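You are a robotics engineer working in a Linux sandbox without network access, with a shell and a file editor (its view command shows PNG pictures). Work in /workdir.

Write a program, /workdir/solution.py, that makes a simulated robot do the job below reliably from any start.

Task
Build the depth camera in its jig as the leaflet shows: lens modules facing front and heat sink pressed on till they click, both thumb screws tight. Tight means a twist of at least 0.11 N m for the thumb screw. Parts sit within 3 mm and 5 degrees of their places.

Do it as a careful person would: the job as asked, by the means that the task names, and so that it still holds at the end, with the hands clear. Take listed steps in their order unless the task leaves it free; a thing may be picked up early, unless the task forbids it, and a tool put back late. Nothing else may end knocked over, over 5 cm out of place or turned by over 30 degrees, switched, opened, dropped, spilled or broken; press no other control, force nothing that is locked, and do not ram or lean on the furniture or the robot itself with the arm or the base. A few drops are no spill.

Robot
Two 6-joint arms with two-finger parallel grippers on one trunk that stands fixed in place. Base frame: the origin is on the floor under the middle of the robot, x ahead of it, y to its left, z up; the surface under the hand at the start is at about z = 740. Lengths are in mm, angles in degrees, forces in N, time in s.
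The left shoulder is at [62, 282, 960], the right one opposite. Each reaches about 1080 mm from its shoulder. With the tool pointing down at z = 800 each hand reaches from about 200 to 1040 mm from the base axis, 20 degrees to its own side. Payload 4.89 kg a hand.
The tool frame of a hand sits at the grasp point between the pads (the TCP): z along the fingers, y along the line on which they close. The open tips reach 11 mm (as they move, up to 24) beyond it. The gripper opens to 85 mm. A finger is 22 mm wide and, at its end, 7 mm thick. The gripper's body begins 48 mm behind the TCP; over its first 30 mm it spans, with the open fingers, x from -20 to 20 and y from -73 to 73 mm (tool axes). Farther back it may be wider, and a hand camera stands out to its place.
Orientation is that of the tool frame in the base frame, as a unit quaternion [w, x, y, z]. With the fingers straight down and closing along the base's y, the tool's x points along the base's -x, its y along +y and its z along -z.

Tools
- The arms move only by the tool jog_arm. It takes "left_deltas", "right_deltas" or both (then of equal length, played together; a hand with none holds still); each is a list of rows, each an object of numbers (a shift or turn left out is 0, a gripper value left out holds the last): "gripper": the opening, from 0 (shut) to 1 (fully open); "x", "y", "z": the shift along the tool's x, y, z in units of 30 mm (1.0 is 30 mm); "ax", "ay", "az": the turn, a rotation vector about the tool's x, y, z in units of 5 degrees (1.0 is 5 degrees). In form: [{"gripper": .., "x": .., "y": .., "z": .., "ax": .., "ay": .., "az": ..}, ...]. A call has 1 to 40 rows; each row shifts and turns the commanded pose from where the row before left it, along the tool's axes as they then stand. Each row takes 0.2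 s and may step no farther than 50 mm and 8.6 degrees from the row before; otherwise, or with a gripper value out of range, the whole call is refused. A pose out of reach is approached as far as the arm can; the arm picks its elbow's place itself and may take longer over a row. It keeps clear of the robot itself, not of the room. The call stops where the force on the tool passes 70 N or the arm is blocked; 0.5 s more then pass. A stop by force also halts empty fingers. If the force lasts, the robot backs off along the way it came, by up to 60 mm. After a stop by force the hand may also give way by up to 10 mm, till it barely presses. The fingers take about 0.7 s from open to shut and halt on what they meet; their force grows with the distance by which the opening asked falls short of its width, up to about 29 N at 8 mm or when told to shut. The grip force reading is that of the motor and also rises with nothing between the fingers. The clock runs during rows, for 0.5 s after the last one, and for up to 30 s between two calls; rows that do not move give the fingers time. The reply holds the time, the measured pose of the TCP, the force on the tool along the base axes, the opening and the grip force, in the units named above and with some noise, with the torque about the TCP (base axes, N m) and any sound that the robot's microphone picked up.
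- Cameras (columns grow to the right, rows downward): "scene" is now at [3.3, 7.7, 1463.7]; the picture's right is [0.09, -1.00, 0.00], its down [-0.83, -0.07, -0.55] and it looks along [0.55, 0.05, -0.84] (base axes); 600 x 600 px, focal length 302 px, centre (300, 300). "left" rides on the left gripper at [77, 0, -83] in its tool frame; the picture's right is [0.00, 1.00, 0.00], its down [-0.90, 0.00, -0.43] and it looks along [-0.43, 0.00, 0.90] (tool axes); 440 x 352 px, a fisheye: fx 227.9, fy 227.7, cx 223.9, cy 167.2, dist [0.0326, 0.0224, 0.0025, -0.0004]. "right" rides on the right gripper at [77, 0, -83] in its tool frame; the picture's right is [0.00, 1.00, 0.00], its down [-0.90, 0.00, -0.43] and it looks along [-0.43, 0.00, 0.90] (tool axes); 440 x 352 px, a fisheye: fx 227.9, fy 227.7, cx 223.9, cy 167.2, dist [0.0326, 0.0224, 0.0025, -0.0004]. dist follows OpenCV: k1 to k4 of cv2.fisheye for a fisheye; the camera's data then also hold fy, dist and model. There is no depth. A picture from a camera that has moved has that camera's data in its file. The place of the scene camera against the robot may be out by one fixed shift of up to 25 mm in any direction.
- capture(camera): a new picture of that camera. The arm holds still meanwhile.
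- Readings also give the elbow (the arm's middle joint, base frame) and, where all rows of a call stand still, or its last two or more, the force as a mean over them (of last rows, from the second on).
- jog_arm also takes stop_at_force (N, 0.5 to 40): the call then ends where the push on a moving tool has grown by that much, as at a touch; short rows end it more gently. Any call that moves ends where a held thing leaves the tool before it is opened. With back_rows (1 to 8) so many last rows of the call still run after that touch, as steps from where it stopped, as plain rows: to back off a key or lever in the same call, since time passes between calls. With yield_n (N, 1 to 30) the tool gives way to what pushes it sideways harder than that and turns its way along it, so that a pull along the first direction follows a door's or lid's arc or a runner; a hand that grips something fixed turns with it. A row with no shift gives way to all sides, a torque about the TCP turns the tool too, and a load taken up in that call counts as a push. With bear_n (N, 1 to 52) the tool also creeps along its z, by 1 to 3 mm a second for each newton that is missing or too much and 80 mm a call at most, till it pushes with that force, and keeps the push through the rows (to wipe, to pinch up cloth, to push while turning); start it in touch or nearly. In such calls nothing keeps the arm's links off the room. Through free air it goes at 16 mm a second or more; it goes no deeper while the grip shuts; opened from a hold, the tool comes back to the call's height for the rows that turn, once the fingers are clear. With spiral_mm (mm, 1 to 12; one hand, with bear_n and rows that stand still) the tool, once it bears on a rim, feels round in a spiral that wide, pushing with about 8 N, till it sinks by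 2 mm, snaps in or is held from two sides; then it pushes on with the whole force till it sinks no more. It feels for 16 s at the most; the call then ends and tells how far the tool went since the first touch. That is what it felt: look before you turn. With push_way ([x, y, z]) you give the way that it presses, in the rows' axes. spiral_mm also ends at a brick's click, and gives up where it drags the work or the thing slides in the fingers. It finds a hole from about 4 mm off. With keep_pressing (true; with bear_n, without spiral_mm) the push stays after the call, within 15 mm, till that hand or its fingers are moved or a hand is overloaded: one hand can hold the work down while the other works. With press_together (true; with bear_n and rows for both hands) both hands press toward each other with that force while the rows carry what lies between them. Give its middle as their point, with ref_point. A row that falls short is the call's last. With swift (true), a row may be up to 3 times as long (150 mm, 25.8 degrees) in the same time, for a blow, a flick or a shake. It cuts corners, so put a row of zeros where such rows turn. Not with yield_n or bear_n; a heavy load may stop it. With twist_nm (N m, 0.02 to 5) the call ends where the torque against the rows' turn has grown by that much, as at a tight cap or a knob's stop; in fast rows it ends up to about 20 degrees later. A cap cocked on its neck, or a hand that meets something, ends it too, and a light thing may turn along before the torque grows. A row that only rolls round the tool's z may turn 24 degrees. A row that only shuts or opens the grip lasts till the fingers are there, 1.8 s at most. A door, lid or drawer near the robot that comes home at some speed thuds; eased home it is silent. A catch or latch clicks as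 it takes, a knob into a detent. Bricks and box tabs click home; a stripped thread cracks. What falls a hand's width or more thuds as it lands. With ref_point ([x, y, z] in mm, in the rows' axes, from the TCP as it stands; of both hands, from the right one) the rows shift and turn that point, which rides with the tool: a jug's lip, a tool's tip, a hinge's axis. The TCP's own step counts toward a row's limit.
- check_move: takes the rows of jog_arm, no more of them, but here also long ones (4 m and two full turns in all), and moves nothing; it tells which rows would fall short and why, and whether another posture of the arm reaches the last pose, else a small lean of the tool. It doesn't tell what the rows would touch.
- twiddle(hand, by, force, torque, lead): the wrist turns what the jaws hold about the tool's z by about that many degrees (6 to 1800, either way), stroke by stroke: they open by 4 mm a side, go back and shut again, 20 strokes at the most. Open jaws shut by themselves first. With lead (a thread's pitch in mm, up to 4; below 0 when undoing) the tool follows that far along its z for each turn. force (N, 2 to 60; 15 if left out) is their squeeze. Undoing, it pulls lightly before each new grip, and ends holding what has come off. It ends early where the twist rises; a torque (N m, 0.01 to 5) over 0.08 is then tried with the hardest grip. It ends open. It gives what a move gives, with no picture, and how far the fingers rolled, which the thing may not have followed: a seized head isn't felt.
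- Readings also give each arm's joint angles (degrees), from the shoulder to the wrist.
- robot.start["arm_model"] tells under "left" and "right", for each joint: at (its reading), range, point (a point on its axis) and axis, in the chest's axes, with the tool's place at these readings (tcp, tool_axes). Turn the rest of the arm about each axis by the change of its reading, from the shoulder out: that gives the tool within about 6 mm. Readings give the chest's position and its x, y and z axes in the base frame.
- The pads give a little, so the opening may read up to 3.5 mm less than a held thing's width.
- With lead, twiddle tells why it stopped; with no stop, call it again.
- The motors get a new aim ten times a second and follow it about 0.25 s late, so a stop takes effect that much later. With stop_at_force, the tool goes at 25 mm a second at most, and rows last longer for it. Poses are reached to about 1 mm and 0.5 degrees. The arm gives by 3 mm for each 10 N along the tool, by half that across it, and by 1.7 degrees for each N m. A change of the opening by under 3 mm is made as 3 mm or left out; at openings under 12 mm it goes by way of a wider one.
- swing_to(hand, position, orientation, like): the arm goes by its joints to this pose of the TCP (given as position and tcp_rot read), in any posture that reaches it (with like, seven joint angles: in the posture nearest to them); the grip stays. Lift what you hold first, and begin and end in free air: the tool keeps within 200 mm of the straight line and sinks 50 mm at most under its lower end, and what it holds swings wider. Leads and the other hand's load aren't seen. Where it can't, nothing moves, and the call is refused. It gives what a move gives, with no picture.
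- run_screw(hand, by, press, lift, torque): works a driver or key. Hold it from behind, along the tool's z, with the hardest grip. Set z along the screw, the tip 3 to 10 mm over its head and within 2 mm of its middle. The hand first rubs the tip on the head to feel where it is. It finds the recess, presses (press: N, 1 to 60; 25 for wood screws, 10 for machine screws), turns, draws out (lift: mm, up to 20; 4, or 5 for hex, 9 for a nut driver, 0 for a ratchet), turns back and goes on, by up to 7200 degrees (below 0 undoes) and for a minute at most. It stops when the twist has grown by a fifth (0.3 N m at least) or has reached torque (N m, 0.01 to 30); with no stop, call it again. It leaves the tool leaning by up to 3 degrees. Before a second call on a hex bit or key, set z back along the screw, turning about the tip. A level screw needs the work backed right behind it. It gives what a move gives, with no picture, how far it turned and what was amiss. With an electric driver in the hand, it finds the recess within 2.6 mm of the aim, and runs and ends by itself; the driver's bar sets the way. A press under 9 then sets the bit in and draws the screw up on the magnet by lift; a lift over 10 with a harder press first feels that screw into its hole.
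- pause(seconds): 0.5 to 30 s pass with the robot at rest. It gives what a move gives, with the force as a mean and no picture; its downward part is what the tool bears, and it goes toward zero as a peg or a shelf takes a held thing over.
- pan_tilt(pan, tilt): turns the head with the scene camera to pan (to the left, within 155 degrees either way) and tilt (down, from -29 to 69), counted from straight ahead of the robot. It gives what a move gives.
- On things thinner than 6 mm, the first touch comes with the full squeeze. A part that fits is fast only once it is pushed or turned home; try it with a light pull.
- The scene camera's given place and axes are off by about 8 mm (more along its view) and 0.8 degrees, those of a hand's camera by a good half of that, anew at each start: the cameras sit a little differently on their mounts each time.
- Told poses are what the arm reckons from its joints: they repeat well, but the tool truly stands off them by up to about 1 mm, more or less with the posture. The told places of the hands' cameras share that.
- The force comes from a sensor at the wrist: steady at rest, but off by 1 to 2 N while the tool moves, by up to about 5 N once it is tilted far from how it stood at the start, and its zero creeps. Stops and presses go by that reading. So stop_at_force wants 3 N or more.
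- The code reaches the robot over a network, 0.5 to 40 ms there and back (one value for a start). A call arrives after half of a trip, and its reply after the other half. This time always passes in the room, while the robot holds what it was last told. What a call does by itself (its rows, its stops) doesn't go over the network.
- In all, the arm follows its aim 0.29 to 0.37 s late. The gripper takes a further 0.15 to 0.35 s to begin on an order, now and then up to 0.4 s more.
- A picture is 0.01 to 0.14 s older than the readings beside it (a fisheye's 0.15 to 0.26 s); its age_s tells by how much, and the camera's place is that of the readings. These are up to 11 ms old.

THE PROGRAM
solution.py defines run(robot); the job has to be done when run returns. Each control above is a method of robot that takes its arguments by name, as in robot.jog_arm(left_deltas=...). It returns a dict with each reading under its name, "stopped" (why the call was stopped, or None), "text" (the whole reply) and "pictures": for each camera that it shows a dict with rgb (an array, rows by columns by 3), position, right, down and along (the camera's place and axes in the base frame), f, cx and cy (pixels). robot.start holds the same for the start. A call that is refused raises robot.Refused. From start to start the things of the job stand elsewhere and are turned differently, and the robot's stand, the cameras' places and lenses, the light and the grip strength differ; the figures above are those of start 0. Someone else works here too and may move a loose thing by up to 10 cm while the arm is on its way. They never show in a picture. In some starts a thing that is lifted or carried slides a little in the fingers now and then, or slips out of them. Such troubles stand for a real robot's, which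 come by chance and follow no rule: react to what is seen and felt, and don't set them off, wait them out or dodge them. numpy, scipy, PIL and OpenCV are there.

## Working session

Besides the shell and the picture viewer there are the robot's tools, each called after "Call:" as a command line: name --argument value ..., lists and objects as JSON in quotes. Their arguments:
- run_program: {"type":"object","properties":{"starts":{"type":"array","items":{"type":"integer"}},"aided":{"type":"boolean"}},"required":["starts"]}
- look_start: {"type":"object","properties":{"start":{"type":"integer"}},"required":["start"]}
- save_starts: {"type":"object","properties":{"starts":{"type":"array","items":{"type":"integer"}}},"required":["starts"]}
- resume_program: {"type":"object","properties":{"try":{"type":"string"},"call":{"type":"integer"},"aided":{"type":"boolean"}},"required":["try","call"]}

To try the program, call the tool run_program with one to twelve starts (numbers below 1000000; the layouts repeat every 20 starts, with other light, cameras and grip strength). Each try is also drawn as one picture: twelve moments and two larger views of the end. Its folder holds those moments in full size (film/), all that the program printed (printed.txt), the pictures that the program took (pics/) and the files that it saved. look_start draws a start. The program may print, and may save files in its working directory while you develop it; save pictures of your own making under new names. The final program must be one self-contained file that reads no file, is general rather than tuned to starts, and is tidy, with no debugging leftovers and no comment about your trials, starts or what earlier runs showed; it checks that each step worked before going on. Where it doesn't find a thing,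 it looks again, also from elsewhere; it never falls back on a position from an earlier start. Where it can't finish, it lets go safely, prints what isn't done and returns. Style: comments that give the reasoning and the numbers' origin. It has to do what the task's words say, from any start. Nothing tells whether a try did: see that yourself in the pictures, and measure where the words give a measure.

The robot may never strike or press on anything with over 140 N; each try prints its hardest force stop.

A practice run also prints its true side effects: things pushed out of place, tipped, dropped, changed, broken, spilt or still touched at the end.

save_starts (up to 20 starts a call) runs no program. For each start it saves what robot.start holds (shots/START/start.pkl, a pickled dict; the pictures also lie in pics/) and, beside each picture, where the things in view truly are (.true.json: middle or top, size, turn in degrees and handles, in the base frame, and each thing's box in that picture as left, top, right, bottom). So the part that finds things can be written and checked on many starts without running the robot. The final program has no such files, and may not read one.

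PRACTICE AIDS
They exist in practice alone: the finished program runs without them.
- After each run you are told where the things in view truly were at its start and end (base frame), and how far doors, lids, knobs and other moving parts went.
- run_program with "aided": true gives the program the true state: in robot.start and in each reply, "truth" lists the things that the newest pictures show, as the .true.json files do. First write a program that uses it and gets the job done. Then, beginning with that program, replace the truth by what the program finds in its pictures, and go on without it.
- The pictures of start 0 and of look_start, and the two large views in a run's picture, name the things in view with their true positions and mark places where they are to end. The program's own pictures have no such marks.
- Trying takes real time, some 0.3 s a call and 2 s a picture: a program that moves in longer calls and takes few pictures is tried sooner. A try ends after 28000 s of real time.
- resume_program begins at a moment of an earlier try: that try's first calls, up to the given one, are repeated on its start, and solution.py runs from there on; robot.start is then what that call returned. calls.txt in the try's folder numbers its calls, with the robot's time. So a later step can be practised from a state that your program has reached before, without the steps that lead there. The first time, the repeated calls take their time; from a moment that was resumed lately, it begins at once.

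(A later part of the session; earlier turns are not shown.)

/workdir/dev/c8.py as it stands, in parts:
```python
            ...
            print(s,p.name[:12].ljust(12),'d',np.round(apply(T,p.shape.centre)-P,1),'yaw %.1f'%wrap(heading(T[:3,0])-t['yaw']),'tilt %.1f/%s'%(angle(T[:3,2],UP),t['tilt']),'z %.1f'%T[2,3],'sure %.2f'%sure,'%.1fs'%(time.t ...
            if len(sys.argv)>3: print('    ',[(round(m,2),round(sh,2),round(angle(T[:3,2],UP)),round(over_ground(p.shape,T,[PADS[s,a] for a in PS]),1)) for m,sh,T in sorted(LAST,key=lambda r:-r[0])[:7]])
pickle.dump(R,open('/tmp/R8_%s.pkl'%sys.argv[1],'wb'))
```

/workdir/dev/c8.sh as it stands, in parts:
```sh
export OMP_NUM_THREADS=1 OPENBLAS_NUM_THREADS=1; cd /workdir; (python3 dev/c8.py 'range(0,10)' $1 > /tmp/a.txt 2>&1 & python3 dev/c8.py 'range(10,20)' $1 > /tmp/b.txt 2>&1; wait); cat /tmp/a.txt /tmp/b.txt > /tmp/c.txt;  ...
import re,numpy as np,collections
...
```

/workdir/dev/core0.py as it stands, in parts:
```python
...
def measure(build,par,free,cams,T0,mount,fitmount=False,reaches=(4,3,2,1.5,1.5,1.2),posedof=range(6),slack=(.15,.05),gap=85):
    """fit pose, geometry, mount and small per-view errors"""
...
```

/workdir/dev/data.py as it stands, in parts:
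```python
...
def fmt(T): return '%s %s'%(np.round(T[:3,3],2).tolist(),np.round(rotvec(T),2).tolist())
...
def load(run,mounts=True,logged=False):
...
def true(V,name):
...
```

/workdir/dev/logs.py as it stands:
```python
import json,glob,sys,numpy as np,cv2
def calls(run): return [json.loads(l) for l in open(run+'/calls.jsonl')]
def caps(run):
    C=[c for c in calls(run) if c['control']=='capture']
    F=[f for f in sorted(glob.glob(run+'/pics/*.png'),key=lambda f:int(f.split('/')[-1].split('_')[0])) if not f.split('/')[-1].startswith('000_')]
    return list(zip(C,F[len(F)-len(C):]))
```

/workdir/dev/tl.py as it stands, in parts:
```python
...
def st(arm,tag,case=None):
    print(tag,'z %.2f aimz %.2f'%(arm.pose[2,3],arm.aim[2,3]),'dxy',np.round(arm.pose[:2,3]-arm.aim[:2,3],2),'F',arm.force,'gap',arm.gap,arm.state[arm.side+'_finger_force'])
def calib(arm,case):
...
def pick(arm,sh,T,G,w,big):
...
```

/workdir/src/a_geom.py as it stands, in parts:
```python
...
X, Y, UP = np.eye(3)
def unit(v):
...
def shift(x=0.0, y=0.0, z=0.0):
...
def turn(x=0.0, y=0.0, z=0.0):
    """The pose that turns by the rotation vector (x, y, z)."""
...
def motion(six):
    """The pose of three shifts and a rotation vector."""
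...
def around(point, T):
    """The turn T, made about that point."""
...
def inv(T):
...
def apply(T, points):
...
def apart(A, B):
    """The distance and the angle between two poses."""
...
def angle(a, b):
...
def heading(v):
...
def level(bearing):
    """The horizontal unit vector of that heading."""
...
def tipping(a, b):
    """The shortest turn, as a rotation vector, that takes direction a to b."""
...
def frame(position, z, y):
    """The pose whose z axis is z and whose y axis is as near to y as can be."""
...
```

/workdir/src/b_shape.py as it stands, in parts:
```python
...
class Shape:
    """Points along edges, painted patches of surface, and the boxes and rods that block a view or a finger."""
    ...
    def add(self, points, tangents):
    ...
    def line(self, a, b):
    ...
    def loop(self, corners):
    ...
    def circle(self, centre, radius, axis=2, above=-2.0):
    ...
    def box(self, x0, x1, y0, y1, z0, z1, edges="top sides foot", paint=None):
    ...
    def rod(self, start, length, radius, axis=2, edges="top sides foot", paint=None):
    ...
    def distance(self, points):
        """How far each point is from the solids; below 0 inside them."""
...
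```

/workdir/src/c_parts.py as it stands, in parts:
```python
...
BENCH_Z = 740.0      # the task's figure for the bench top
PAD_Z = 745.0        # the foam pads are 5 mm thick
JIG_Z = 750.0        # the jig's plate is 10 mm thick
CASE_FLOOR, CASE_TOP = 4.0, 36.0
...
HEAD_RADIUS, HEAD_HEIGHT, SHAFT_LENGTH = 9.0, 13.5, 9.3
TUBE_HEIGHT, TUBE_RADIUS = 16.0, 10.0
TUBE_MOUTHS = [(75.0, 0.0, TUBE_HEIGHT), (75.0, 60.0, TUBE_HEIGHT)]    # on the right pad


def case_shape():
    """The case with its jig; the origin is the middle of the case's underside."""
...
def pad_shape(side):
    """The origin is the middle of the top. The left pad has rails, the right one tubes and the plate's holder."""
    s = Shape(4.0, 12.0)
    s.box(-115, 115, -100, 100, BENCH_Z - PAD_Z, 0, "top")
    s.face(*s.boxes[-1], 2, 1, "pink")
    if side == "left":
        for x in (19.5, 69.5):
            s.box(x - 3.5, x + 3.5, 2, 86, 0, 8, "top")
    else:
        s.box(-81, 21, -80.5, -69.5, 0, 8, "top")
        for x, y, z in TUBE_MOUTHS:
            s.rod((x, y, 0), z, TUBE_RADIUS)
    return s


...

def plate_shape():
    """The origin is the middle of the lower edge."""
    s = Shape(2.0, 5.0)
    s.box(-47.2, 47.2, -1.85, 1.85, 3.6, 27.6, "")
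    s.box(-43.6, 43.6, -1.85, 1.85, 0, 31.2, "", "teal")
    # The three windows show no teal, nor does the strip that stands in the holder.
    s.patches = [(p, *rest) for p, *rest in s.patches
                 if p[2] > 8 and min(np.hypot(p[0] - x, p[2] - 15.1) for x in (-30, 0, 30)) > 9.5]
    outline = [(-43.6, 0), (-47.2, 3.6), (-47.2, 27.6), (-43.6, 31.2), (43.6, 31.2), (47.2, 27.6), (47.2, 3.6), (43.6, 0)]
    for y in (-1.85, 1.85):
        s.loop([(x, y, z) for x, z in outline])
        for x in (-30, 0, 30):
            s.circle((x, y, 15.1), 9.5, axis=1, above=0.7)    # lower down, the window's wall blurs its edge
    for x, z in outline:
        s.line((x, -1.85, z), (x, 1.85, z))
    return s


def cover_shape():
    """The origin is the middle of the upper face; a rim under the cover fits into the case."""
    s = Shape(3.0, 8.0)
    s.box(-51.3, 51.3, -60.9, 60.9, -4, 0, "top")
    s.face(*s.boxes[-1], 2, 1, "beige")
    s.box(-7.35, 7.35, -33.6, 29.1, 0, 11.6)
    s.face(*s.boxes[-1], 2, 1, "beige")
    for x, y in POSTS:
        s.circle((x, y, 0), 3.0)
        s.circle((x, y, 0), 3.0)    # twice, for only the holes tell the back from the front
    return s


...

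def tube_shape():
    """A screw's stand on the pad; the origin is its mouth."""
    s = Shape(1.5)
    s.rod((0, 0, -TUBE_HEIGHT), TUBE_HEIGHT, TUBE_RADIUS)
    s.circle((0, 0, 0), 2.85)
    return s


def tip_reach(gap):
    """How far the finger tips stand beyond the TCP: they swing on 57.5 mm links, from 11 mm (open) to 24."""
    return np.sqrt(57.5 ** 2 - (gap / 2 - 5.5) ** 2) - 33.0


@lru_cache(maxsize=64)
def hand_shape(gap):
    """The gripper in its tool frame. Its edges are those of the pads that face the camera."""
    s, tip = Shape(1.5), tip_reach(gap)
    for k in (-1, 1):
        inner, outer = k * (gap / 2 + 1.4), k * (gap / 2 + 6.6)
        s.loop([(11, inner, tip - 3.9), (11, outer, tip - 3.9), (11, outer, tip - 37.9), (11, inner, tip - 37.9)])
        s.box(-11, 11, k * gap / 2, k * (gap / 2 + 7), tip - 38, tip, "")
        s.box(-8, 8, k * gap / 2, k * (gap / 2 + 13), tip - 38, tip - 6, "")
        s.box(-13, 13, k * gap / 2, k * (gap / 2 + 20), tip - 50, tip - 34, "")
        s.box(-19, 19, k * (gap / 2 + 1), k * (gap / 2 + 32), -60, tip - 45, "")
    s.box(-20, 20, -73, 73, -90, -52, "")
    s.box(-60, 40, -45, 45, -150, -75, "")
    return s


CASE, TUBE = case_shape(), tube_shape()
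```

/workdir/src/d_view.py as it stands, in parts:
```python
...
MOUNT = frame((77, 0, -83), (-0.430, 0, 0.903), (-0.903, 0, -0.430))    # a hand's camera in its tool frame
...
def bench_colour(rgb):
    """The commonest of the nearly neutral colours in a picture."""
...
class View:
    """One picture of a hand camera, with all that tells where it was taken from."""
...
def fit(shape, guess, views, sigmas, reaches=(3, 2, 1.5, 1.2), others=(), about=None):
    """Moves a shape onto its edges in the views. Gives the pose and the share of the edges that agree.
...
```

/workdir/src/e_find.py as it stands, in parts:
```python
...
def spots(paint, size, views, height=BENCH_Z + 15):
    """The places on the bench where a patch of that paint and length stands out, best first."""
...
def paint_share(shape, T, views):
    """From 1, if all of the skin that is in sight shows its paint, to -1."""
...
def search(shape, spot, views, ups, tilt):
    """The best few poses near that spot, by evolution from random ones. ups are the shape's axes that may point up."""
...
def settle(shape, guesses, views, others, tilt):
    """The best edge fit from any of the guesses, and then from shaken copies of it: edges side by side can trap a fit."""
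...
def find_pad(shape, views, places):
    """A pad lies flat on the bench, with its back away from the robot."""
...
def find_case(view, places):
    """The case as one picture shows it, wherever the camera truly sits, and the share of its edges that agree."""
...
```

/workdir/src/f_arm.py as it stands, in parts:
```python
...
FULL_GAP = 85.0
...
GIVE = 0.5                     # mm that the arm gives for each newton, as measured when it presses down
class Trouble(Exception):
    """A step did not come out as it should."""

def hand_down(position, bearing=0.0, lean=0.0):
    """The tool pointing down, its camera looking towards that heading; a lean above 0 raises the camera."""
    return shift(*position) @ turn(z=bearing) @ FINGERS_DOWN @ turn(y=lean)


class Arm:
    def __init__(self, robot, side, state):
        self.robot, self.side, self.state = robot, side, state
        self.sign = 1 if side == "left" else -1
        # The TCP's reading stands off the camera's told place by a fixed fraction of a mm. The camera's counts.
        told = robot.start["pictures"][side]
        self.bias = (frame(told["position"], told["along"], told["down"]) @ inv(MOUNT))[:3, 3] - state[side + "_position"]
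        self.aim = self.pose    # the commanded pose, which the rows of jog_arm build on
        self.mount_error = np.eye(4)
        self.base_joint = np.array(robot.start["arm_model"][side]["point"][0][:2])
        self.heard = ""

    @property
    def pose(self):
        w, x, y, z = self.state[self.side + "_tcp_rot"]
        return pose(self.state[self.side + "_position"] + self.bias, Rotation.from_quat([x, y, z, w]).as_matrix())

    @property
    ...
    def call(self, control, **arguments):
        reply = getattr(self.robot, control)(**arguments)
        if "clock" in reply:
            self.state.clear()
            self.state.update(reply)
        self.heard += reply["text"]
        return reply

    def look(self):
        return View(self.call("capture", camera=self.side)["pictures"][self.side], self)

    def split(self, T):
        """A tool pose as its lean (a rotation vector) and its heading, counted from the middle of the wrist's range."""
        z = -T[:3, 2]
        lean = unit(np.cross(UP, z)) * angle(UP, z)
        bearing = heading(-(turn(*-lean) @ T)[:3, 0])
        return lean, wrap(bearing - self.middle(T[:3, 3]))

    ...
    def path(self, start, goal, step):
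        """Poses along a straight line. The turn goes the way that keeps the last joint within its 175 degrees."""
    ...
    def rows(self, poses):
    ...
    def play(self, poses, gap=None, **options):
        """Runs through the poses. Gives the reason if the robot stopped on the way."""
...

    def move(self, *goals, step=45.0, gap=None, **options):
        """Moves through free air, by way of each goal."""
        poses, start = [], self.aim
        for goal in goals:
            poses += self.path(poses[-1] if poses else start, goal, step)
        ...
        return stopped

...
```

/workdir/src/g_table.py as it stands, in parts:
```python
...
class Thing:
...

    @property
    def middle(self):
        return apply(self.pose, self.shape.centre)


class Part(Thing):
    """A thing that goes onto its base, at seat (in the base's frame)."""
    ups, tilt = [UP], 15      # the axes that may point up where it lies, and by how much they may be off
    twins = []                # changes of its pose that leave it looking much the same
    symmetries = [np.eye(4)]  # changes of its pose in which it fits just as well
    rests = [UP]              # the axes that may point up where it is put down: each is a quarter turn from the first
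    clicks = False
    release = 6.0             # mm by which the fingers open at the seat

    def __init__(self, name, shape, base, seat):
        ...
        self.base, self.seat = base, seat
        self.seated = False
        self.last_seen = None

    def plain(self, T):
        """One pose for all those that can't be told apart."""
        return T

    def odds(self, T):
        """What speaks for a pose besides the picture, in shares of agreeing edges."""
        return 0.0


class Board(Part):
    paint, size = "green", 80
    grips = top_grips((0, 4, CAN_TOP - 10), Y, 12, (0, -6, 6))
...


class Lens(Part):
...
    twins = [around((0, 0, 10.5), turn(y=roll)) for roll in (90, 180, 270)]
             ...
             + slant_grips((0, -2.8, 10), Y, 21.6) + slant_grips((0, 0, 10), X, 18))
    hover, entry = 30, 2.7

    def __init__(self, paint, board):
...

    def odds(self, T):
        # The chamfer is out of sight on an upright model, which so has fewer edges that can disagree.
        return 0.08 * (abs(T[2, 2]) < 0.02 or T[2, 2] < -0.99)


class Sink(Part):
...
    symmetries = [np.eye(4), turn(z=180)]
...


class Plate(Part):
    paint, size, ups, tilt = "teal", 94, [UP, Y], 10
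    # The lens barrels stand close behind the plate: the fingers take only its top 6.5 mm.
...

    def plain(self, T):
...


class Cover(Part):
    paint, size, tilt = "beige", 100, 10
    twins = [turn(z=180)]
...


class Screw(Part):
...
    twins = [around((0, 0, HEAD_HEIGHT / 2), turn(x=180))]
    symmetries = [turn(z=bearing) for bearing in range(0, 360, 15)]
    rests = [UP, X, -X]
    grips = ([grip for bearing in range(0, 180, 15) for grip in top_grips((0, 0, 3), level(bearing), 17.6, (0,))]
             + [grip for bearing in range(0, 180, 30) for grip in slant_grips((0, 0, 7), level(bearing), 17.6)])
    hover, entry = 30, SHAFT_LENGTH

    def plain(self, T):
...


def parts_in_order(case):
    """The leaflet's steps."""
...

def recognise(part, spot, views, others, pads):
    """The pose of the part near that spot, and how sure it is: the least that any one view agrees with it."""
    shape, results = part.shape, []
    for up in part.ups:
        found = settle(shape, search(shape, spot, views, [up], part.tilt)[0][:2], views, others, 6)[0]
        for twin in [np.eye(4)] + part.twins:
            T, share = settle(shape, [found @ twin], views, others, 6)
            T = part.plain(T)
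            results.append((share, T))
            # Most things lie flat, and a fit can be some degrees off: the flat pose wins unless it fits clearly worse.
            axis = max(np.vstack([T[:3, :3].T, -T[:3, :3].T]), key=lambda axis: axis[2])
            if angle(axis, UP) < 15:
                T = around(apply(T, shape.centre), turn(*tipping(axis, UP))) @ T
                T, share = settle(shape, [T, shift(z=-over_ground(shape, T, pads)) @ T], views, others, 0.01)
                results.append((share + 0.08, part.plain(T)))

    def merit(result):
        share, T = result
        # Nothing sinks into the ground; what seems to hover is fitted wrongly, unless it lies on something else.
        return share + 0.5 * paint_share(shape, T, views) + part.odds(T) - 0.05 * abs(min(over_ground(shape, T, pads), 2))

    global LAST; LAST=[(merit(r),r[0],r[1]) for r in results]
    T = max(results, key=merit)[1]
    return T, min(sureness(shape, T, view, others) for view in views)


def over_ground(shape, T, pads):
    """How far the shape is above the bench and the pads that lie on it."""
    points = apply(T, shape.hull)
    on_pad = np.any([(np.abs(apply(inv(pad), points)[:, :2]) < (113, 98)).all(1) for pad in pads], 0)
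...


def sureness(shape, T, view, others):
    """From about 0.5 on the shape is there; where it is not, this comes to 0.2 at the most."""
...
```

View /workdir/v/m.png

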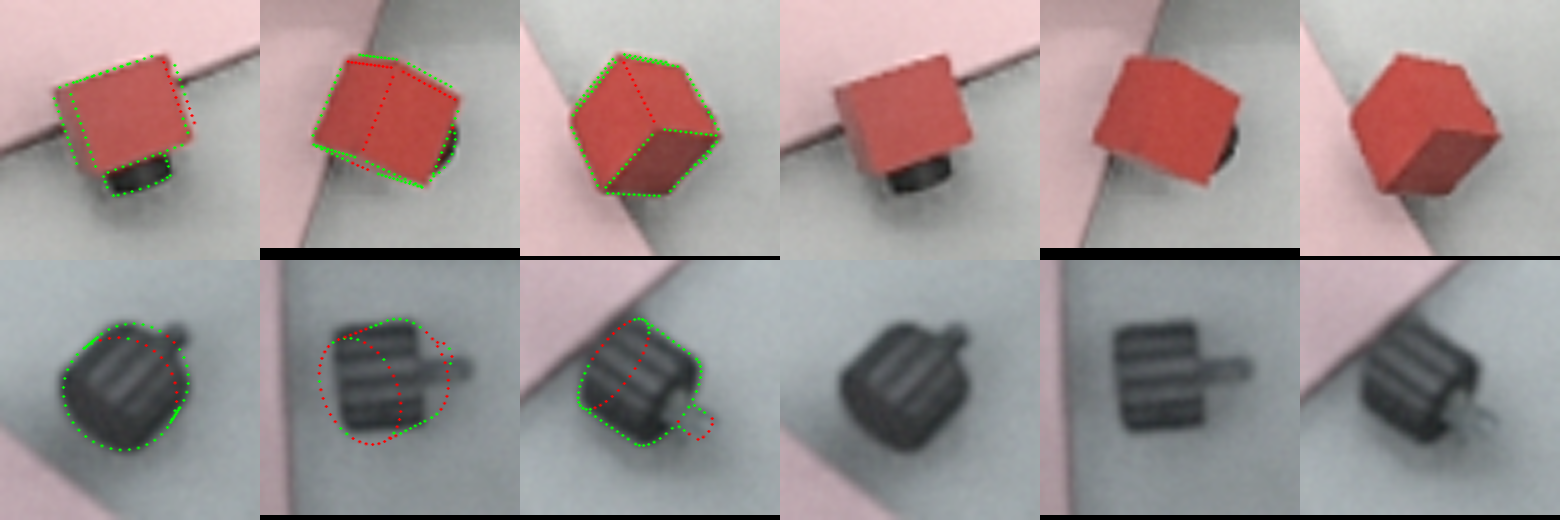

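```bash
cd /workdir && cat > dev/c10.py <<'EOF'
exec(open('/workdir/dev/data.py').read())
PADS=pickle.load(open('dev/pads.pkl','rb')); PS={k:pad_shape(k) for k in('left','right')}
D=[]
for s in range(0,20,2):
    arms,V=load(s); oth=[(PS['right'],shift(z=745-PADS[s,'right'][2,3])@PADS[s,'right'])]
    t=true(V,'face plate')[0]; vs=[v for v in V if v.tag.startswith('close:face')]
    D.append([shift(t['centre'][0],t['centre'][1],745)@turn(z=t['yaw']),vs,oth])
def mk(L,H,t,c,wz,wr,wt):
    s=Shape(2.0,5.0); s.box(-L,L,-t,t,c,H-c,""); s.box(c-L,L-c,-t,t,0,H,"")
    o=[(c-L,0),(-L,c),(-L,H-c),(c-L,H),(L-c,H),(L,H-c),(L,c),(L-c,0)]
    for y in(-1,1):
        s.loop([(x,y*t,z) for x,z in o])
        for x in(-30,0,30): s.circle((x,y*t,wz),wr,axis=1,above=wt)
    for x,z in o: s.line((x,-t,z),(x,t,z))
    return s
def score(p,upd=False):
    sh=mk(*p); out=[]
    for d in D:
        T,sc=fit(sh,d[0],d[1],[1,1,.001,.001,.001,1],(1.5,1.2),d[2]); out.append(sc)
        if upd: d[0]=T
    return np.mean(out)
p=np.array([47.2,31.2,1.85,3.6,15.1,9.5,.7]); best=score(p,True); print(best)
for st in(.6,.3,.15):
    for i in range(6):
        for k in(1,-1):
            while True:
                q=p.copy(); q[i]+=k*st*(.4 if i==2 else 1); sc=score(q)
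                if sc>best: best,p=sc,q
                else: break
    print(p,score(p,True))
sh=mk(*p)
for d in D: print(fmt(inv(d[0])@fit(sh,d[0],d[1],[3,3,3,6,6,6],(3,2,1.5,1.2),d[2])[0]))
EOF
python3 dev/c10.py
```

```text
0.7462612127890853
[47.2  30.6   1.85  3.   13.9   9.5   0.7 ] 0.7686169660700739
[47.2  30.3   1.85  3.   13.9   9.5   0.7 ] 0.7725562033575765
[47.5  30.15  1.85  3.15 13.6   9.5   0.7 ] 0.7796952120907527
[0.0, -0.32, 0.2] [-0.53, -0.02, 0.05]
[-0.18, -1.11, -0.23] [-2.46, 0.42, 0.16]
[-0.09, -1.03, 0.06] [-2.05, -0.14, -0.04]
[-0.02, -0.81, 0.06] [-1.55, -0.18, -0.08]
[0.1, -0.17, -0.03] [-0.36, -0.69, -0.24]
[0.1, -0.53, -0.54] [-1.56, 0.06, 0.05]
[0.1, -0.74, -0.09] [-1.56, -0.26, -0.1]
[0.02, -0.96, -0.65] [-2.51, -0.01, -0.0]
[-0.02, -0.24, -0.12] [-0.62, 0.29, 0.1]
[0.03, -0.95, 0.26] [-1.83, -0.28, -0.12]
```

```bash
cd /workdir && python3 - <<'EOF'
p='src/c_parts.py'; s=open(p).read()
a=s.index('def plate_shape('); b=s.index('def cover_shape(')
s=s[:a]+'''def plate_shape():
    """The origin is the middle of the lower edge."""
    s = Shape(2.0, 5.0)
    s.box(-47.4, 47.4, -1.85, 1.85, 3.2, 27, "")
    s.box(-44.2, 44.2, -1.85, 1.85, 0, 30.2, "", "teal")
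    # The three windows show no teal, nor does the strip that stands in the holder.
    s.patches = [(p, *rest) for p, *rest in s.patches
                 if p[2] > 8 and min(np.hypot(p[0] - x, p[2] - 14) for x in (-30, 0, 30)) > 9.5]
    outline = [(-44.2, 0), (-47.4, 3.2), (-47.4, 27), (-44.2, 30.2), (44.2, 30.2), (47.4, 27), (47.4, 3.2), (44.2, 0)]
    for y in (-1.85, 1.85):
        s.loop([(x, y, z) for x, z in outline])
        for x in (-30, 0, 30):
            s.circle((x, y, 13.6), 9.5, axis=1, above=0.7)    # lower down, the window's wall blurs its edge
    for x, z in outline:
        s.line((x, -1.85, z), (x, 1.85, z))
    return s


'''+s[b:]
open(p,'w').write(s)
p='src/g_table.py'; s=open(p).read()
a=s.index('def recognise('); b=s.index('def over_ground(')
s=s[:a]+'''def recognise(part, spot, views, others, pads):
    """The pose of the part near that spot, and how sure it is: the least that any one view agrees with it."""
    shape = part.shape

    def merit(result):
        T, share = result
        # Nothing sinks into the ground; what seems to hover is fitted wrongly, unless it lies on something else.
        return share + 0.5 * paint_share(shape, T, views) + part.odds(T) - 0.05 * abs(min(over_ground(shape, T, pads), 2))

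    guesses = [T @ twin for up in part.ups for T in search(shape, spot, views, [up], part.tilt)[0][:1]
               for twin in [np.eye(4)] + part.twins]
    rough = [fit(shape, T, views, [3, 3, 3, 8, 8, 8], (4, 3, 2, 1.5), others, T @ shift(*shape.centre)) for T in guesses]
    results = []
    for T, _ in sorted(rough, key=merit, reverse=True)[:6]:
        T, share = settle(shape, [T], views, others, 6)
        T = part.plain(T)
        results.append((T, share))
        # Most things lie flat, and a fit can be some degrees off: the flat pose wins unless it fits clearly worse.
        axis = max(np.vstack([T[:3, :3].T, -T[:3, :3].T]), key=lambda axis: axis[2])
        if angle(axis, UP) < 15:
            T = around(apply(T, shape.centre), turn(*tipping(axis, UP))) @ T
            T, share = settle(shape, [T, shift(z=-over_ground(shape, T, pads)) @ T], views, others, 0.01)
            results.append((part.plain(T), share + 0.08))
    global LAST; LAST=[(float(merit(r)),float(r[1]),r[0]) for r in results]
    T = max(results, key=merit)[0]
    return T, min(sureness(shape, T, view, others) for view in views)


'''+s[b:]
s=s.replace("return 0.08 * (abs(T[2, 2]) < 0.02 or T[2, 2] < -0.99)","return 0.08 * (T[2, 2] < 0.5 and np.abs(T[2, :3]).max() > 0.9999)")
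s=s.replace("    twins = [around((0, 0, HEAD_HEIGHT / 2), turn(x=180))]\n","    # By its paint the head is much like a ball: its axis may point any way.\n    twins = [around((0, 0, HEAD_HEIGHT / 2), turn(*slant * level(bearing)))\n             for slant, step in ((45, 60), (90, 30), (135, 60), (180, 360)) for bearing in range(0, 360, step)]\n")
open(p,'w').write(s)
p='dev/c8.py'; s=open(p).read()
s=s.replace("round(over_ground(p.shape,T,[PADS[s,a] for a in PS]),1)","round(float(over_ground(p.shape,T,[PADS[s,a] for a in PS])),1)")
s=s.replace("PS={k:","PADS={k:shift(z=745-T[2,3])@T for k,T in PADS.items()}; PS={k:")
open(p,'w').write(s)
EOF
bash dev/c8.sh
```

```text
0 left thumb s d [ 1.7  2.  -3.2] yaw 79.8 tilt 90.0/0 z 752.9 sure -0.46 4.6s
5 red lens mod d [ 0.8 -0.5 -0.4] yaw -180.0 tilt 90.0/90 z 748.6 sure 0.74 5.4s
13 blue lens mo d [-0.1 -0.7  0.1] yaw -0.4 tilt 0.0/0 z 744.6 sure -0.48 6.2s
13 left thumb s d [0.6 0.1 0. ] yaw 92.4 tilt 86.0/90 z 753.9 sure 0.67 6.0s
circuit boar 20 [0.   0.2  0.25 0.15 0.   0.6  2.45] [0.45 0.82 0.38 0.3  0.3  0.04 0.23]
lens 59 [0.1  0.1  0.7  0.2  0.   0.73 5.1 ] [0.9  0.6  0.3  0.45 0.   0.05 0.3 ]
heat sink 20 [ 0.15  0.   -0.25  0.25  0.    0.84  2.1 ] [0.52 0.75 0.6  0.23 0.   0.03 0.3 ]
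face plate 20 [ 0.35  0.2  -0.65  0.    0.    0.66  1.7 ] [0.38 0.45 0.38 0.3  0.   0.06 0.15]
cover 20 [ 0.05 -0.2   0.8   0.2   0.    0.86  2.45] [0.52 0.38 0.3  0.23 0.   0.02 0.22]
left thumb s 40 [ 0.05 -0.1   0.2   0.    0.    0.7   5.  ] [0.6  0.3  0.3  0.   0.   0.05 0.3 ]
```

```bash
cd /workdir && python3 - <<'EOF'
p='src/f_arm.py'; s=open(p).read()
s=s.replace('''        self.aim = self.pose    # the commanded pose, which the rows of jog_arm build on
        self.mount_error = np.eye(4)
''','''        self.mount_error, self.offset = np.eye(4), np.zeros(3)    # of the camera on the hand, of the arm in the room
        self.aim = self.pose    # the commanded pose, which the rows of jog_arm build on
''')
s=s.replace('''        self.heard = ""
''','''        self.greys, self.clicks = [], 0
''')
s=s.replace('''        return pose(self.state[self.side + "_position"] + self.bias, Rotation.from_quat([x, y, z, w]).as_matrix())
''','''        return pose(self.state[self.side + "_position"] + self.bias + self.offset,
                    Rotation.from_quat([x, y, z, w]).as_matrix())

    @property
    def white(self):
        """The bench's grey as this camera shows it. The first pictures show the most of the bench."""
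        return np.median(self.greys[:5], 0)
''')
s=s.replace('''        self.heard += reply["text"]
''','''        self.clicks += any(sound in str(reply.get("heard")) for sound in ("snap", "click"))
''')
s=s.replace('''        return View(self.call("capture", camera=self.side)["pictures"][self.side], self)
''','''        picture = self.call("capture", camera=self.side)["pictures"][self.side]
        self.greys.append(bench_colour(picture["rgb"]) if len(self.greys) < 5 else None)
        return View(picture, self)
''')
s=s.replace('''        z = -T[:3, 2]
        lean = unit(np.cross(UP, z)) * angle(UP, z)
''','''        lean = tipping(UP, -T[:3, 2])
''')
a=s.index('    def move(')
s=s[:a]+'''    def route(self, goals, step):
        poses = [self.aim]
        for goal in goals:
            poses += self.path(poses[-1], goal, step)
        return poses[1:]

    def reaches(self, *goals):
        poses = self.route(goals, 100)
        poses = poses[::-(len(poses) // 40 + 1)][::-1]    # check_move takes 40 rows, but long ones
        return "short" not in self.call("check_move", **{self.side + "_deltas": self.rows(poses)})["text"]

    def follow(self, poses, gap=None, **options):
        """Runs through poses in free air and comes to rest there."""
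        start = self.aim
        # Two rows of rest: the arm follows 0.37 s late at the worst, and a picture may be 0.26 s old.
        stopped = self.play(poses + poses[-1:] * 2, gap, **options)
        if apart(start, self.aim)[0] > 8 and apart(self.aim, self.pose)[0] > 0.5:
            self.aim = self.pose    # errors in the commanded pose must not add up
        if stopped:
            raise Trouble(f"the {self.side} arm stopped: {stopped}")

    def move(self, *goals, step=45.0, **options):
        self.follow(self.route(goals, step), **options)

    def creep(self, *goals):
        """Moves close by things, and stops at a touch. The force reading is off by up to 2 N in motion."""
        self.move(*goals, step=5.0, stop_at_force=6)

    def grip(self, gap):
        self.play([self.aim], gap)
        return self.gap
'''
open(p,'w').write(s)

p='src/c_parts.py'; s=open(p).read()
a=s.index('def tube_shape('); b=s.index('def tip_reach(')
s=s[:a]+s[b:]
s=s.replace("CASE, TUBE = case_shape(), tube_shape()","CASE = case_shape()")
s=s.replace("TUBE_HEIGHT, TUBE_RADIUS = 16.0, 10.0\nTUBE_MOUTHS = [(75.0, 0.0, TUBE_HEIGHT), (75.0, 60.0, TUBE_HEIGHT)]    # on the right pad\n","")
s=s.replace('''        for x, y, z in TUBE_MOUTHS:
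            s.rod((x, y, 0), z, TUBE_RADIUS)
''','''        for y in (0, 60):
            s.rod((75, y, 0), 16, 10)
''')
s=s.replace('''def hand_shape(gap):
    """The gripper in its tool frame. Its edges are those of the pads that face the camera."""''','''def hand_shape(gap, camera=False):
    """The gripper in its tool frame. Its edges are those of the pads that face the camera."""''')
s=s.replace('''    s.box(-60, 40, -45, 45, -150, -75, "")
''','''    s.box(-60, 40, -45, 45, -150, -75, "")
    if camera:
        s.box(40, 100, -25, 25, -130, -76, "")
''')
open(p,'w').write(s)

p='src/g_table.py'; s=open(p).read()
s=s.replace('''class Board(Part):
    paint, size = "green", 80''','''class Board(Part):
    side, paint, size = "left", "green", 80''')
s=s.replace('''    size, ups, tilt, clicks = 18, [UP, -Y], 25, True''','''    side, size, ups, tilt, clicks = "left", 18, [UP, -Y], 25, True''')
s=s.replace('''    paint, size, ups, clicks = "fins", 36, [UP, Y], True''','''    side, paint, size, ups, clicks = "left", "fins", 36, [UP, Y], True''')
s=s.replace('''    paint, size, ups, tilt = "teal", 94, [UP, Y], 10''','''    side, paint, size, ups, tilt = "right", "teal", 94, [UP, Y], 10''')
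s=s.replace('''    paint, size, tilt = "beige", 100, 10''','''    side, paint, size, tilt = "right", "beige", 100, 10''')
s=s.replace('''    paint, size, ups, tilt = "black", 18, [UP, X], 25''','''    side, paint, size, ups, tilt = "right", "black", 18, [UP, X], 25''')
s=s.replace("    rests = [UP, X, -X]\n    grips = ([grip for bearing","    rests = [X, -X]\n    grips = ([grip for bearing")
s=s.replace('''    clicks = False
''','''    clicks = False
    loose = 0.0               # mm that it stands above its seat before it is pressed or screwed home
''')
s=s.replace("    hover, entry = 30, 2.7\n","    hover, entry, loose = 30, 2.7, 1.0\n").replace("    hover, entry = 30, SHAFT_LENGTH\n","    hover, entry, loose = 30, SHAFT_LENGTH, 4.2\n")
s=s.replace('''    def plain(self, T):
        """One pose for all''','''    @property
    def home(self):
        return self.base.pose @ self.seat

    def off_seat(self):
        """By how much it is beside its seat, above it, and turned from it."""
        off = apply(inv(self.home), self.middle) - self.shape.centre
        return np.hypot(*off[:2]), off[2], min(apart(self.pose, self.home @ s)[1] for s in self.symmetries)

    def plain(self, T):
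        """One pose for all''')
open(p,'w').write(s)
EOF
cat > src/h_bench.py <<'EOF'


# ---------------------------------------------------------------------------
# What is known of the bench, and the looks that find it out.
# ---------------------------------------------------------------------------
CLOSE_LOOKS = [(-45, -15), (0, 12), (45, -15)]    # bearing and lean: three lines of sight about 45 degrees apart
LOOKOUT_Z = 1060.0                                # from here one picture takes in a whole pad and what is round it
SURE = 0.33                                       # see sureness()


def looking_at(point, bearing, lean, distance):
    """The tool pose that shows the point a little above the picture's middle, clear of the fingers."""
    T = hand_down((0, 0, 0), bearing, lean)
    return shift(*(point - apply(T @ MOUNT, (0, -0.09 * distance, distance)))) @ T


def lookout(x, y, z=LOOKOUT_Z):
    """The tool pose with the camera at that place, looking nearly straight down."""
    return looking_at(np.array([x, y, z]), 0, 15, 0)


class Bench:
    def __init__(self, robot):
        state = dict(robot.start)
        self.arms = {side: Arm(robot, side, state) for side in ("left", "right")}
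        self.case = Thing("case", CASE)
        self.pads = {side: Thing(side + " pad", pad_shape(side)) for side in self.arms}
        self.parts = parts_in_order(self.case)
        self.parked = set()

    def things(self, but=None):
        return [thing for thing in (self.case, *self.pads.values(), *self.parts) if thing.pose is not None and thing is not but]

    def screens(self, but, point):
        """The things near that point whose places are known well enough to tell what they hide."""
        return [(thing.shape, thing.pose) for thing in self.things(but) if getattr(thing, "seated", True)
                and np.linalg.norm(thing.middle - point) < thing.shape.radius + 100]

    # ----- Getting about -----

    def travel(self, arm, goal, gap=None, load=None):
        """Moves up, over the highest thing on the bench and down to goal. load: points that ride with the tool."""
        body = [hand_shape(round(g), True).hull for g in (arm.gap, arm.gap if gap is None else gap)]
        body = np.vstack(body + ([] if load is None else [load]))
        ceiling = 10 + max([JIG_Z + CASE_TOP] + [apply(t.pose, t.shape.hull)[:, 2].max() for t in self.things()
                                                 if not getattr(t, "held", False)])

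        def raised(T):
            return shift(z=max(0.0, ceiling - apply(T, body)[:, 2].min())) @ T

        stops = [raised(arm.aim), raised(goal)]
        if self.case.pose is not None and np.linalg.norm((goal - arm.aim)[:2, 3]) > 100:
            # Leaflets stand along the back of the bench: a longer way sideways is gone in front of them.
            front = self.case.pose[0, 3] + 60
            stops[1:1] = [shift(x=front - T[0, 3]) @ T for T in stops if T[0, 3] > front + 20]
        poses = [arm.aim]
        for i, stop in enumerate(stops + [goal]):
            if np.abs(stop - poses[-1]).max() > 1e-6:
                leg = arm.path(poses[-1], stop, 35)
                poses += [raised(T) for T in leg] if 0 < i < len(stops) else leg
        arm.follow(poses[1:] or poses, gap)

    def park(self, arm):
        if arm.side not in self.parked:
            self.travel(arm, hand_down((420, arm.sign * 480, 1000)), FULL_GAP)
            self.parked.add(arm.side)

    def use(self, side):
        """That arm, with the other one out of its way."""
        self.park(self.arms["left" if side == "right" else "right"])
        self.parked.discard(side)
        return self.arms[side]

    def arm_for(self, part, point):
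        """The arm on the side of the part's pad, unless the point is well over on the other side."""
        across = point[1] - self.case.pose[1, 3]
        return self.use(part.side if abs(across) < 150 else "left" if across > 0 else "right")

    def look(self, arm, T, gap=FULL_GAP):
        self.travel(arm, T, gap)
        return arm.look()

    def look_closely(self, arm, point, looks, distance=175):
        if arm.split(arm.aim)[1] + arm.middle(arm.aim[:3, 3]) > 0:
            looks = looks[::-1]    # begin with the bearing that is nearer
        views = []
        for bearing, lean in looks:
            # Very near the robot and very far from it, some leans are out of reach.
            poses = [looking_at(point, bearing, lean + change, distance) for change in (0, 12, -12, -24)]
            views.append(self.look(arm, next((T for T in poses if arm.reaches(T)), poses[0])))
        return views

    # ----- The first look round -----

    def survey(self):
        views = []
        for side in ("right", "left"):
            arm = self.use(side)
            self.calibrate(arm)
            own = [self.look(arm, T) for T in self.lookouts(arm)]
            beside = [p for p in spots("pink", 200, own) if arm.sign * (p - self.case.middle)[1] > 0]
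            T, share = find_pad(self.pads[side].shape, own, beside[:1])
            if share > 0.3:
                self.pads[side].pose = shift(z=PAD_Z - T[2, 3]) @ T
            views += own
        # The heat sink comes last: anything of bare metal looks like it, and by then the rest is accounted for.
        for part in sorted(self.parts, key=lambda part: isinstance(part, Sink)):
            part.pose = next(iter(self.sightings(part, views)), None)
            part.last_seen = None if part.pose is None else part.middle

    def lookouts(self, arm):
        x, y = self.case.pose[:2, 3]
        return [lookout(x - 90, y + arm.sign * 140), lookout(x - 40, y + arm.sign * 330)]

    def calibrate(self, arm):
        """Looks at the case from four sides, to learn where the camera truly sits and where the case is."""
        for x, y in ((600, 30), (520, -120), (520, 180), (680, 30)):
            case = self.case.pose
            if case is None:
                view = self.look(arm, lookout(x, y))
                case, share = find_case(view, spots("beige", 100, [view])[:3])
                if share < 0.5:    # the case gives 0.65 or more, anything else under 0.5
                    continue
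                case = shift(*case[:2, 3], JIG_Z) @ turn(z=heading(case[:3, 0]))
            # The third look is with the fingers nearly shut, which shows their pads.
            looks = [(-90 * arm.sign, 0, 130, FULL_GAP), (0, 0, 130, FULL_GAP), (0, -25, 100, 20), (90 * arm.sign, 0, 130, FULL_GAP)]
            views = [self.look(arm, hand_down(case[:3, 3] + up * UP + (0 if lean else 15) * level(bearing), bearing, lean), gap)
                     for bearing, lean, up, gap in looks]
            case, share = calibrate(arm, views, case)
            print(f"{arm.side} calib", fmt(case), share, fmt(arm.mount_error)) #DEV
            if share > 0.45:
                if self.case.pose is None:
                    self.case.pose = shift(*case[:2, 3], JIG_Z) @ turn(z=heading(case[:3, 0]))
                # Each arm reckons its place up to 1 mm off. From here on both count from the case.
                arm.offset = (self.case.pose - case)[:3, 3]
                arm.aim = shift(*arm.offset) @ arm.aim
                return
            arm.mount_error = np.eye(4)
        raise Trouble("the case can't be made out")

    # ----- Finding a part -----

    def sightings(self, part, views, near=None):
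        """Rough poses that the part may have by these views, the likeliest first."""
        def taken(spot):
            column = spot + np.outer(np.arange(-10, 50, 5), UP)
            return any(t.shape.distance(apply(inv(t.pose), column)).min() < 4
                       for t in self.things(part) if t not in self.pads.values())

        def likely(spot):
            x, y, _ = spot - self.case.middle
            return (-330 < x < 330 and abs(y) < 620) and (near is None or np.linalg.norm((spot - near)[:2]) < 200)

        found = []
        for spot in sorted(filter(likely, spots(part.paint, part.size, views)), key=taken)[:5]:
            nearest = sorted(views, key=lambda view: np.linalg.norm(view.pose[:3, 3] - spot))[:2]
            T = search(part.shape, self.on_top(part, spot), nearest, part.ups, part.tilt)[0][0]
            T, share = fit(part.shape, T, nearest, [3, 3, 3, 6, 6, 6], about=T @ shift(*part.shape.centre))
            found.append((share + paint_share(part.shape, T, nearest) - 0.5 * taken(apply(T, part.shape.centre)), T))
        print("sightings", part.name, [(round(float(m), 2), apply(T, part.shape.centre).round().tolist()) for m, T in found]) #DEV
        return [T for merit, T in sorted(found, key=lambda f: -f[0]) if merit > 0.1]

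    def on_top(self, part, spot):
        """The spot at the height at which a small thing would lie there."""
        column = np.array([(*spot[:2], z) for z in np.arange(BENCH_Z, BENCH_Z + 70, 2)])
        solid = np.any([shape.distance(apply(inv(T), column)) < 1 for shape, T in self.screens(part, spot)] + [column[:, 2] == BENCH_Z], 0)
        return column[solid][-1] + 10 * UP

    def leads(self, part):
        """Points at which to look for the part: where it was, then what ever wider looks turn up."""
        if part.pose is not None:
            yield part.middle
        x, y = self.case.pose[:2, 3]
        if part.last_seen is not None:
            near = part.last_seen
            arm = self.arm_for(part, near)
            views = [self.look(arm, lookout(np.clip(near[0] - 60, 380, x + 60), near[1] + aside)) for aside in (-60, 60)]
            yield from (apply(T, part.shape.centre) for T in self.sightings(part, views, near)[:3])
        for low in (False, True):
            for side in sorted(self.arms, key=lambda side: side != part.side):
                arm = self.use(side)
                places = [lookout(max(x - back, 380), y + arm.sign * out, 960) for back, way in ((200, 1), (20, -1))
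                          for out in (40, 220, 400)[::way]] if low else self.lookouts(arm)
                views = [self.look(arm, T) for T in places]
                yield from (apply(T, part.shape.centre) for T in self.sightings(part, views)[:3])

    def find(self, part):
        """Measures how the part lies. Gives the arm that did so, which is the one to take it."""
        for point in self.leads(part):
            arm = self.arm_for(part, point)
            views = self.look_closely(arm, point, CLOSE_LOOKS)
            if self.make_out(part, point, views):
                for other in self.parts:    # the fingers will have to get past its neighbours
                    if other is not part and not other.seated and other.pose is not None:
                        if np.linalg.norm(other.middle - part.middle) < other.shape.radius + part.shape.radius + 30:
                            self.make_out(other, other.middle, views)
                return arm
            part.pose = None
        raise Lost(f"the {part.name} is nowhere to be seen")

    def make_out(self, part, point, views):
        pads = [pad.pose for pad in self.pads.values() if pad.pose is not None]
        T, sure = recognise(part, point, views, self.screens(part, point), pads)
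        middle = apply(T, part.shape.centre)
        print("make_out", part.name, np.round(point), "->", fmt(T), "tilt %.0f sure %.2f" % (angle(T[:3, 2], UP), sure)) #DEV
        same = [other for other in self.parts if other is not part and other.pose is not None
                and other.paint == part.paint and np.linalg.norm(other.middle - middle) < 10]
        if sure < SURE or any(other.seated for other in same):
            return False
        for other in same:    # the two screws are alike: they swap their names
            other.pose, other.last_seen = part.pose, part.last_seen
            if other.pose is not None and np.linalg.norm(other.middle - middle) < 10:
                other.pose = None
        part.pose, part.last_seen = T, middle
        return True
EOF
cat > src/i_plan.py <<'EOF'


# ---------------------------------------------------------------------------
# Choosing a grip, and where to take the part with it.
# ---------------------------------------------------------------------------
Plan = namedtuple("Plan", "grip opening target seating")
STAND_OFF = 45.0    # mm before the grip at which the camera has a last clear look
# The outermost points of the hand, its camera and the wrist, in the tool frame.
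OUTLINE = np.array([(0, 73, -50), (0, -73, -50), (100, 0, -80), (100, 0, -130)]
                   + [(*55 * level(a)[:2], -back) for a in range(0, 360, 90) for back in (150, 250, 330)])


def awkwardness(bench, arm, T):
    """The cost of a tool pose: by its lean, by the wrist's roll, and by how far it may reach into a leaflet."""
    lean, roll = angle(T[:3, 2], -UP), abs(arm.split(T)[1])
    sideways = abs(90 - angle(T[:3, 1], UP))
    if lean > 62 or sideways > 42 or roll > 165:
        return np.inf
    # The leaflets stand 110 mm or more behind the case's middle, lean back by 0.6 and are 265 mm high.
    x, _, z = (apply(T, OUTLINE) - (bench.case.pose[0, 3], 0, BENCH_Z)).T
    into_leaflet = np.max((x - 110 - 0.6 * z) * (z < 300))
    return 0.2 * lean + lean ** 2 / 200 + 0.5 * sideways + roll / 25 + 2 * max(0.0, into_leaflet + 15)


def room(shape, T, things):
    """The least distance between a shape at T and the things or the bench."""
    points = apply(T, shape.hull)
    least, points = points[:, 2].min() - BENCH_Z, points[points[:, 2] < BENCH_Z + 80]
    for thing in things:
        near = points[np.linalg.norm(points - thing.middle, axis=1) < thing.shape.radius + 6]
        if len(near):
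            least = min(least, thing.shape.distance(apply(inv(thing.pose), near)).min(),
                        shape.distance(apply(inv(T) @ thing.pose, thing.shape.hull)).min())
    return least


def finger_room(grip, opening, T, things):
    """The least room that the hand has, open or shut, at a part with pose T."""
    return min(room(hand_shape(round(gap, 1), True), T @ grip.pose, things) for gap in (opening, grip.width))


def free_places(bench, arm, part):
    """The two places on the arm's pad that are farthest from all else."""
    pad = bench.pads[arm.side]
    if pad.pose is None:
        return []
    places = apply(pad.pose, [(x, y, 0) for x in range(-75, 76, 15) for y in range(-60, 61, 15)])
    standing = np.vstack([np.vstack([apply(t.pose, t.shape.hull), t.middle]) for t in bench.things(part)])
    standing = standing[standing[:, 2] > PAD_Z + 1, :2]
    merit = np.array([min(np.linalg.norm(standing - p[:2], axis=1).min(), part.shape.radius + 45) for p in places])
    merit -= 0.02 * np.abs(places[:, 0] - 580)    # where the arm leans most freely
    for thing in bench.things(part):
        merit -= 100 * (thing.shape.distance(apply(inv(thing.pose), places + 7 * UP)) < 6.9) * (thing is not pad)
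    first = places[merit.argmax()]
    return [first, places[(merit - 100 * (np.linalg.norm(places - first, axis=1) < 50)).argmax()]]


def targets(part, grip, places):
    """Where a part may be taken with that grip: the cost, its pose there, and whether that is its seat."""
    approach = grip.pose[:3, 2]
    if not places:
        # A screw may be set into its hole with the hand aslant, to be taken anew from above.
        if grip.seats or (isinstance(part, Screw) and angle(approach, -UP) < 62):
            yield from ((0 if grip.seats else 100, part.home @ s, True) for s in part.symmetries)
        return
    for up in part.rests:
        if angle(approach, -up) < 62 and abs(grip.pose[:3, 1] @ up) < 0.1:
            lying = turn(*tipping(up, UP))
            lying[:3, 3] = -apply(lying, part.shape.centre) * (1, 1, 0) - apply(lying, part.shape.hull)[:, 2].min() * UP
            for place in places:
                for yaw in range(0, 360, 30):
                    T = shift(*place) @ turn(z=yaw) @ lying
                    # Best upright and turned as in the case; else with its top to one side, where there is room to lean.
                    yield (0.1 * angle(T[:3, 0], part.home[:3, 0]) if up is UP else 200 + 30 * abs(T[0, 2])), T, False


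def plan(bench, arm, part, in_seat=False):
    """The cheapest way to take the part to its seat; failing that, to a place from which that will be easier."""
    things = bench.things(part)
    picks = []
    for grip in part.grips:
        cost = grip.cost + awkwardness(bench, arm, part.pose @ grip.pose)
        if cost < np.inf and (grip.seats or not in_seat):
            # Wide open fingers forgive the most; narrower ones get past a neighbour.
            for opening, extra in ((grip.width + 14, 0), (max(grip.width + 7, 13), 5)):
                clear = finger_room(grip, opening, part.pose, things)
                picks.append((cost + extra + 4 * max(0.0, 3.5 - clear), clear, grip, opening))
                if clear > 3.5:
                    break
    if in_seat:
        return Plan(*min(picks, key=lambda pick: pick[0] + 20 * max(0.0, 1 - pick[1]))[2:], part.pose, True)
    # The measured poses are good to about 1 mm. As a last resort the fingers may brush a neighbour.
    for least in (1.2, -1.5):
        for places in ([], free_places(bench, arm, part)):
            options = [(cost + extra + awkwardness(bench, arm, T @ grip.pose), Plan(grip, opening, T, seating))
                       for cost, clear, grip, opening in picks if clear > least
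                       for extra, T, seating in targets(part, grip, places)]
            refusals = 0
            for cost, option in sorted(options, key=lambda option: option[0]):
                grip, _, T, seating = option
                if cost == np.inf or refusals > 40:
                    break
                if not (seating and grip.seats):
                    T = shift(z=part.loose if seating else 0) @ T
                    if finger_room(grip, grip.width + part.release, T, things) < 1.2:
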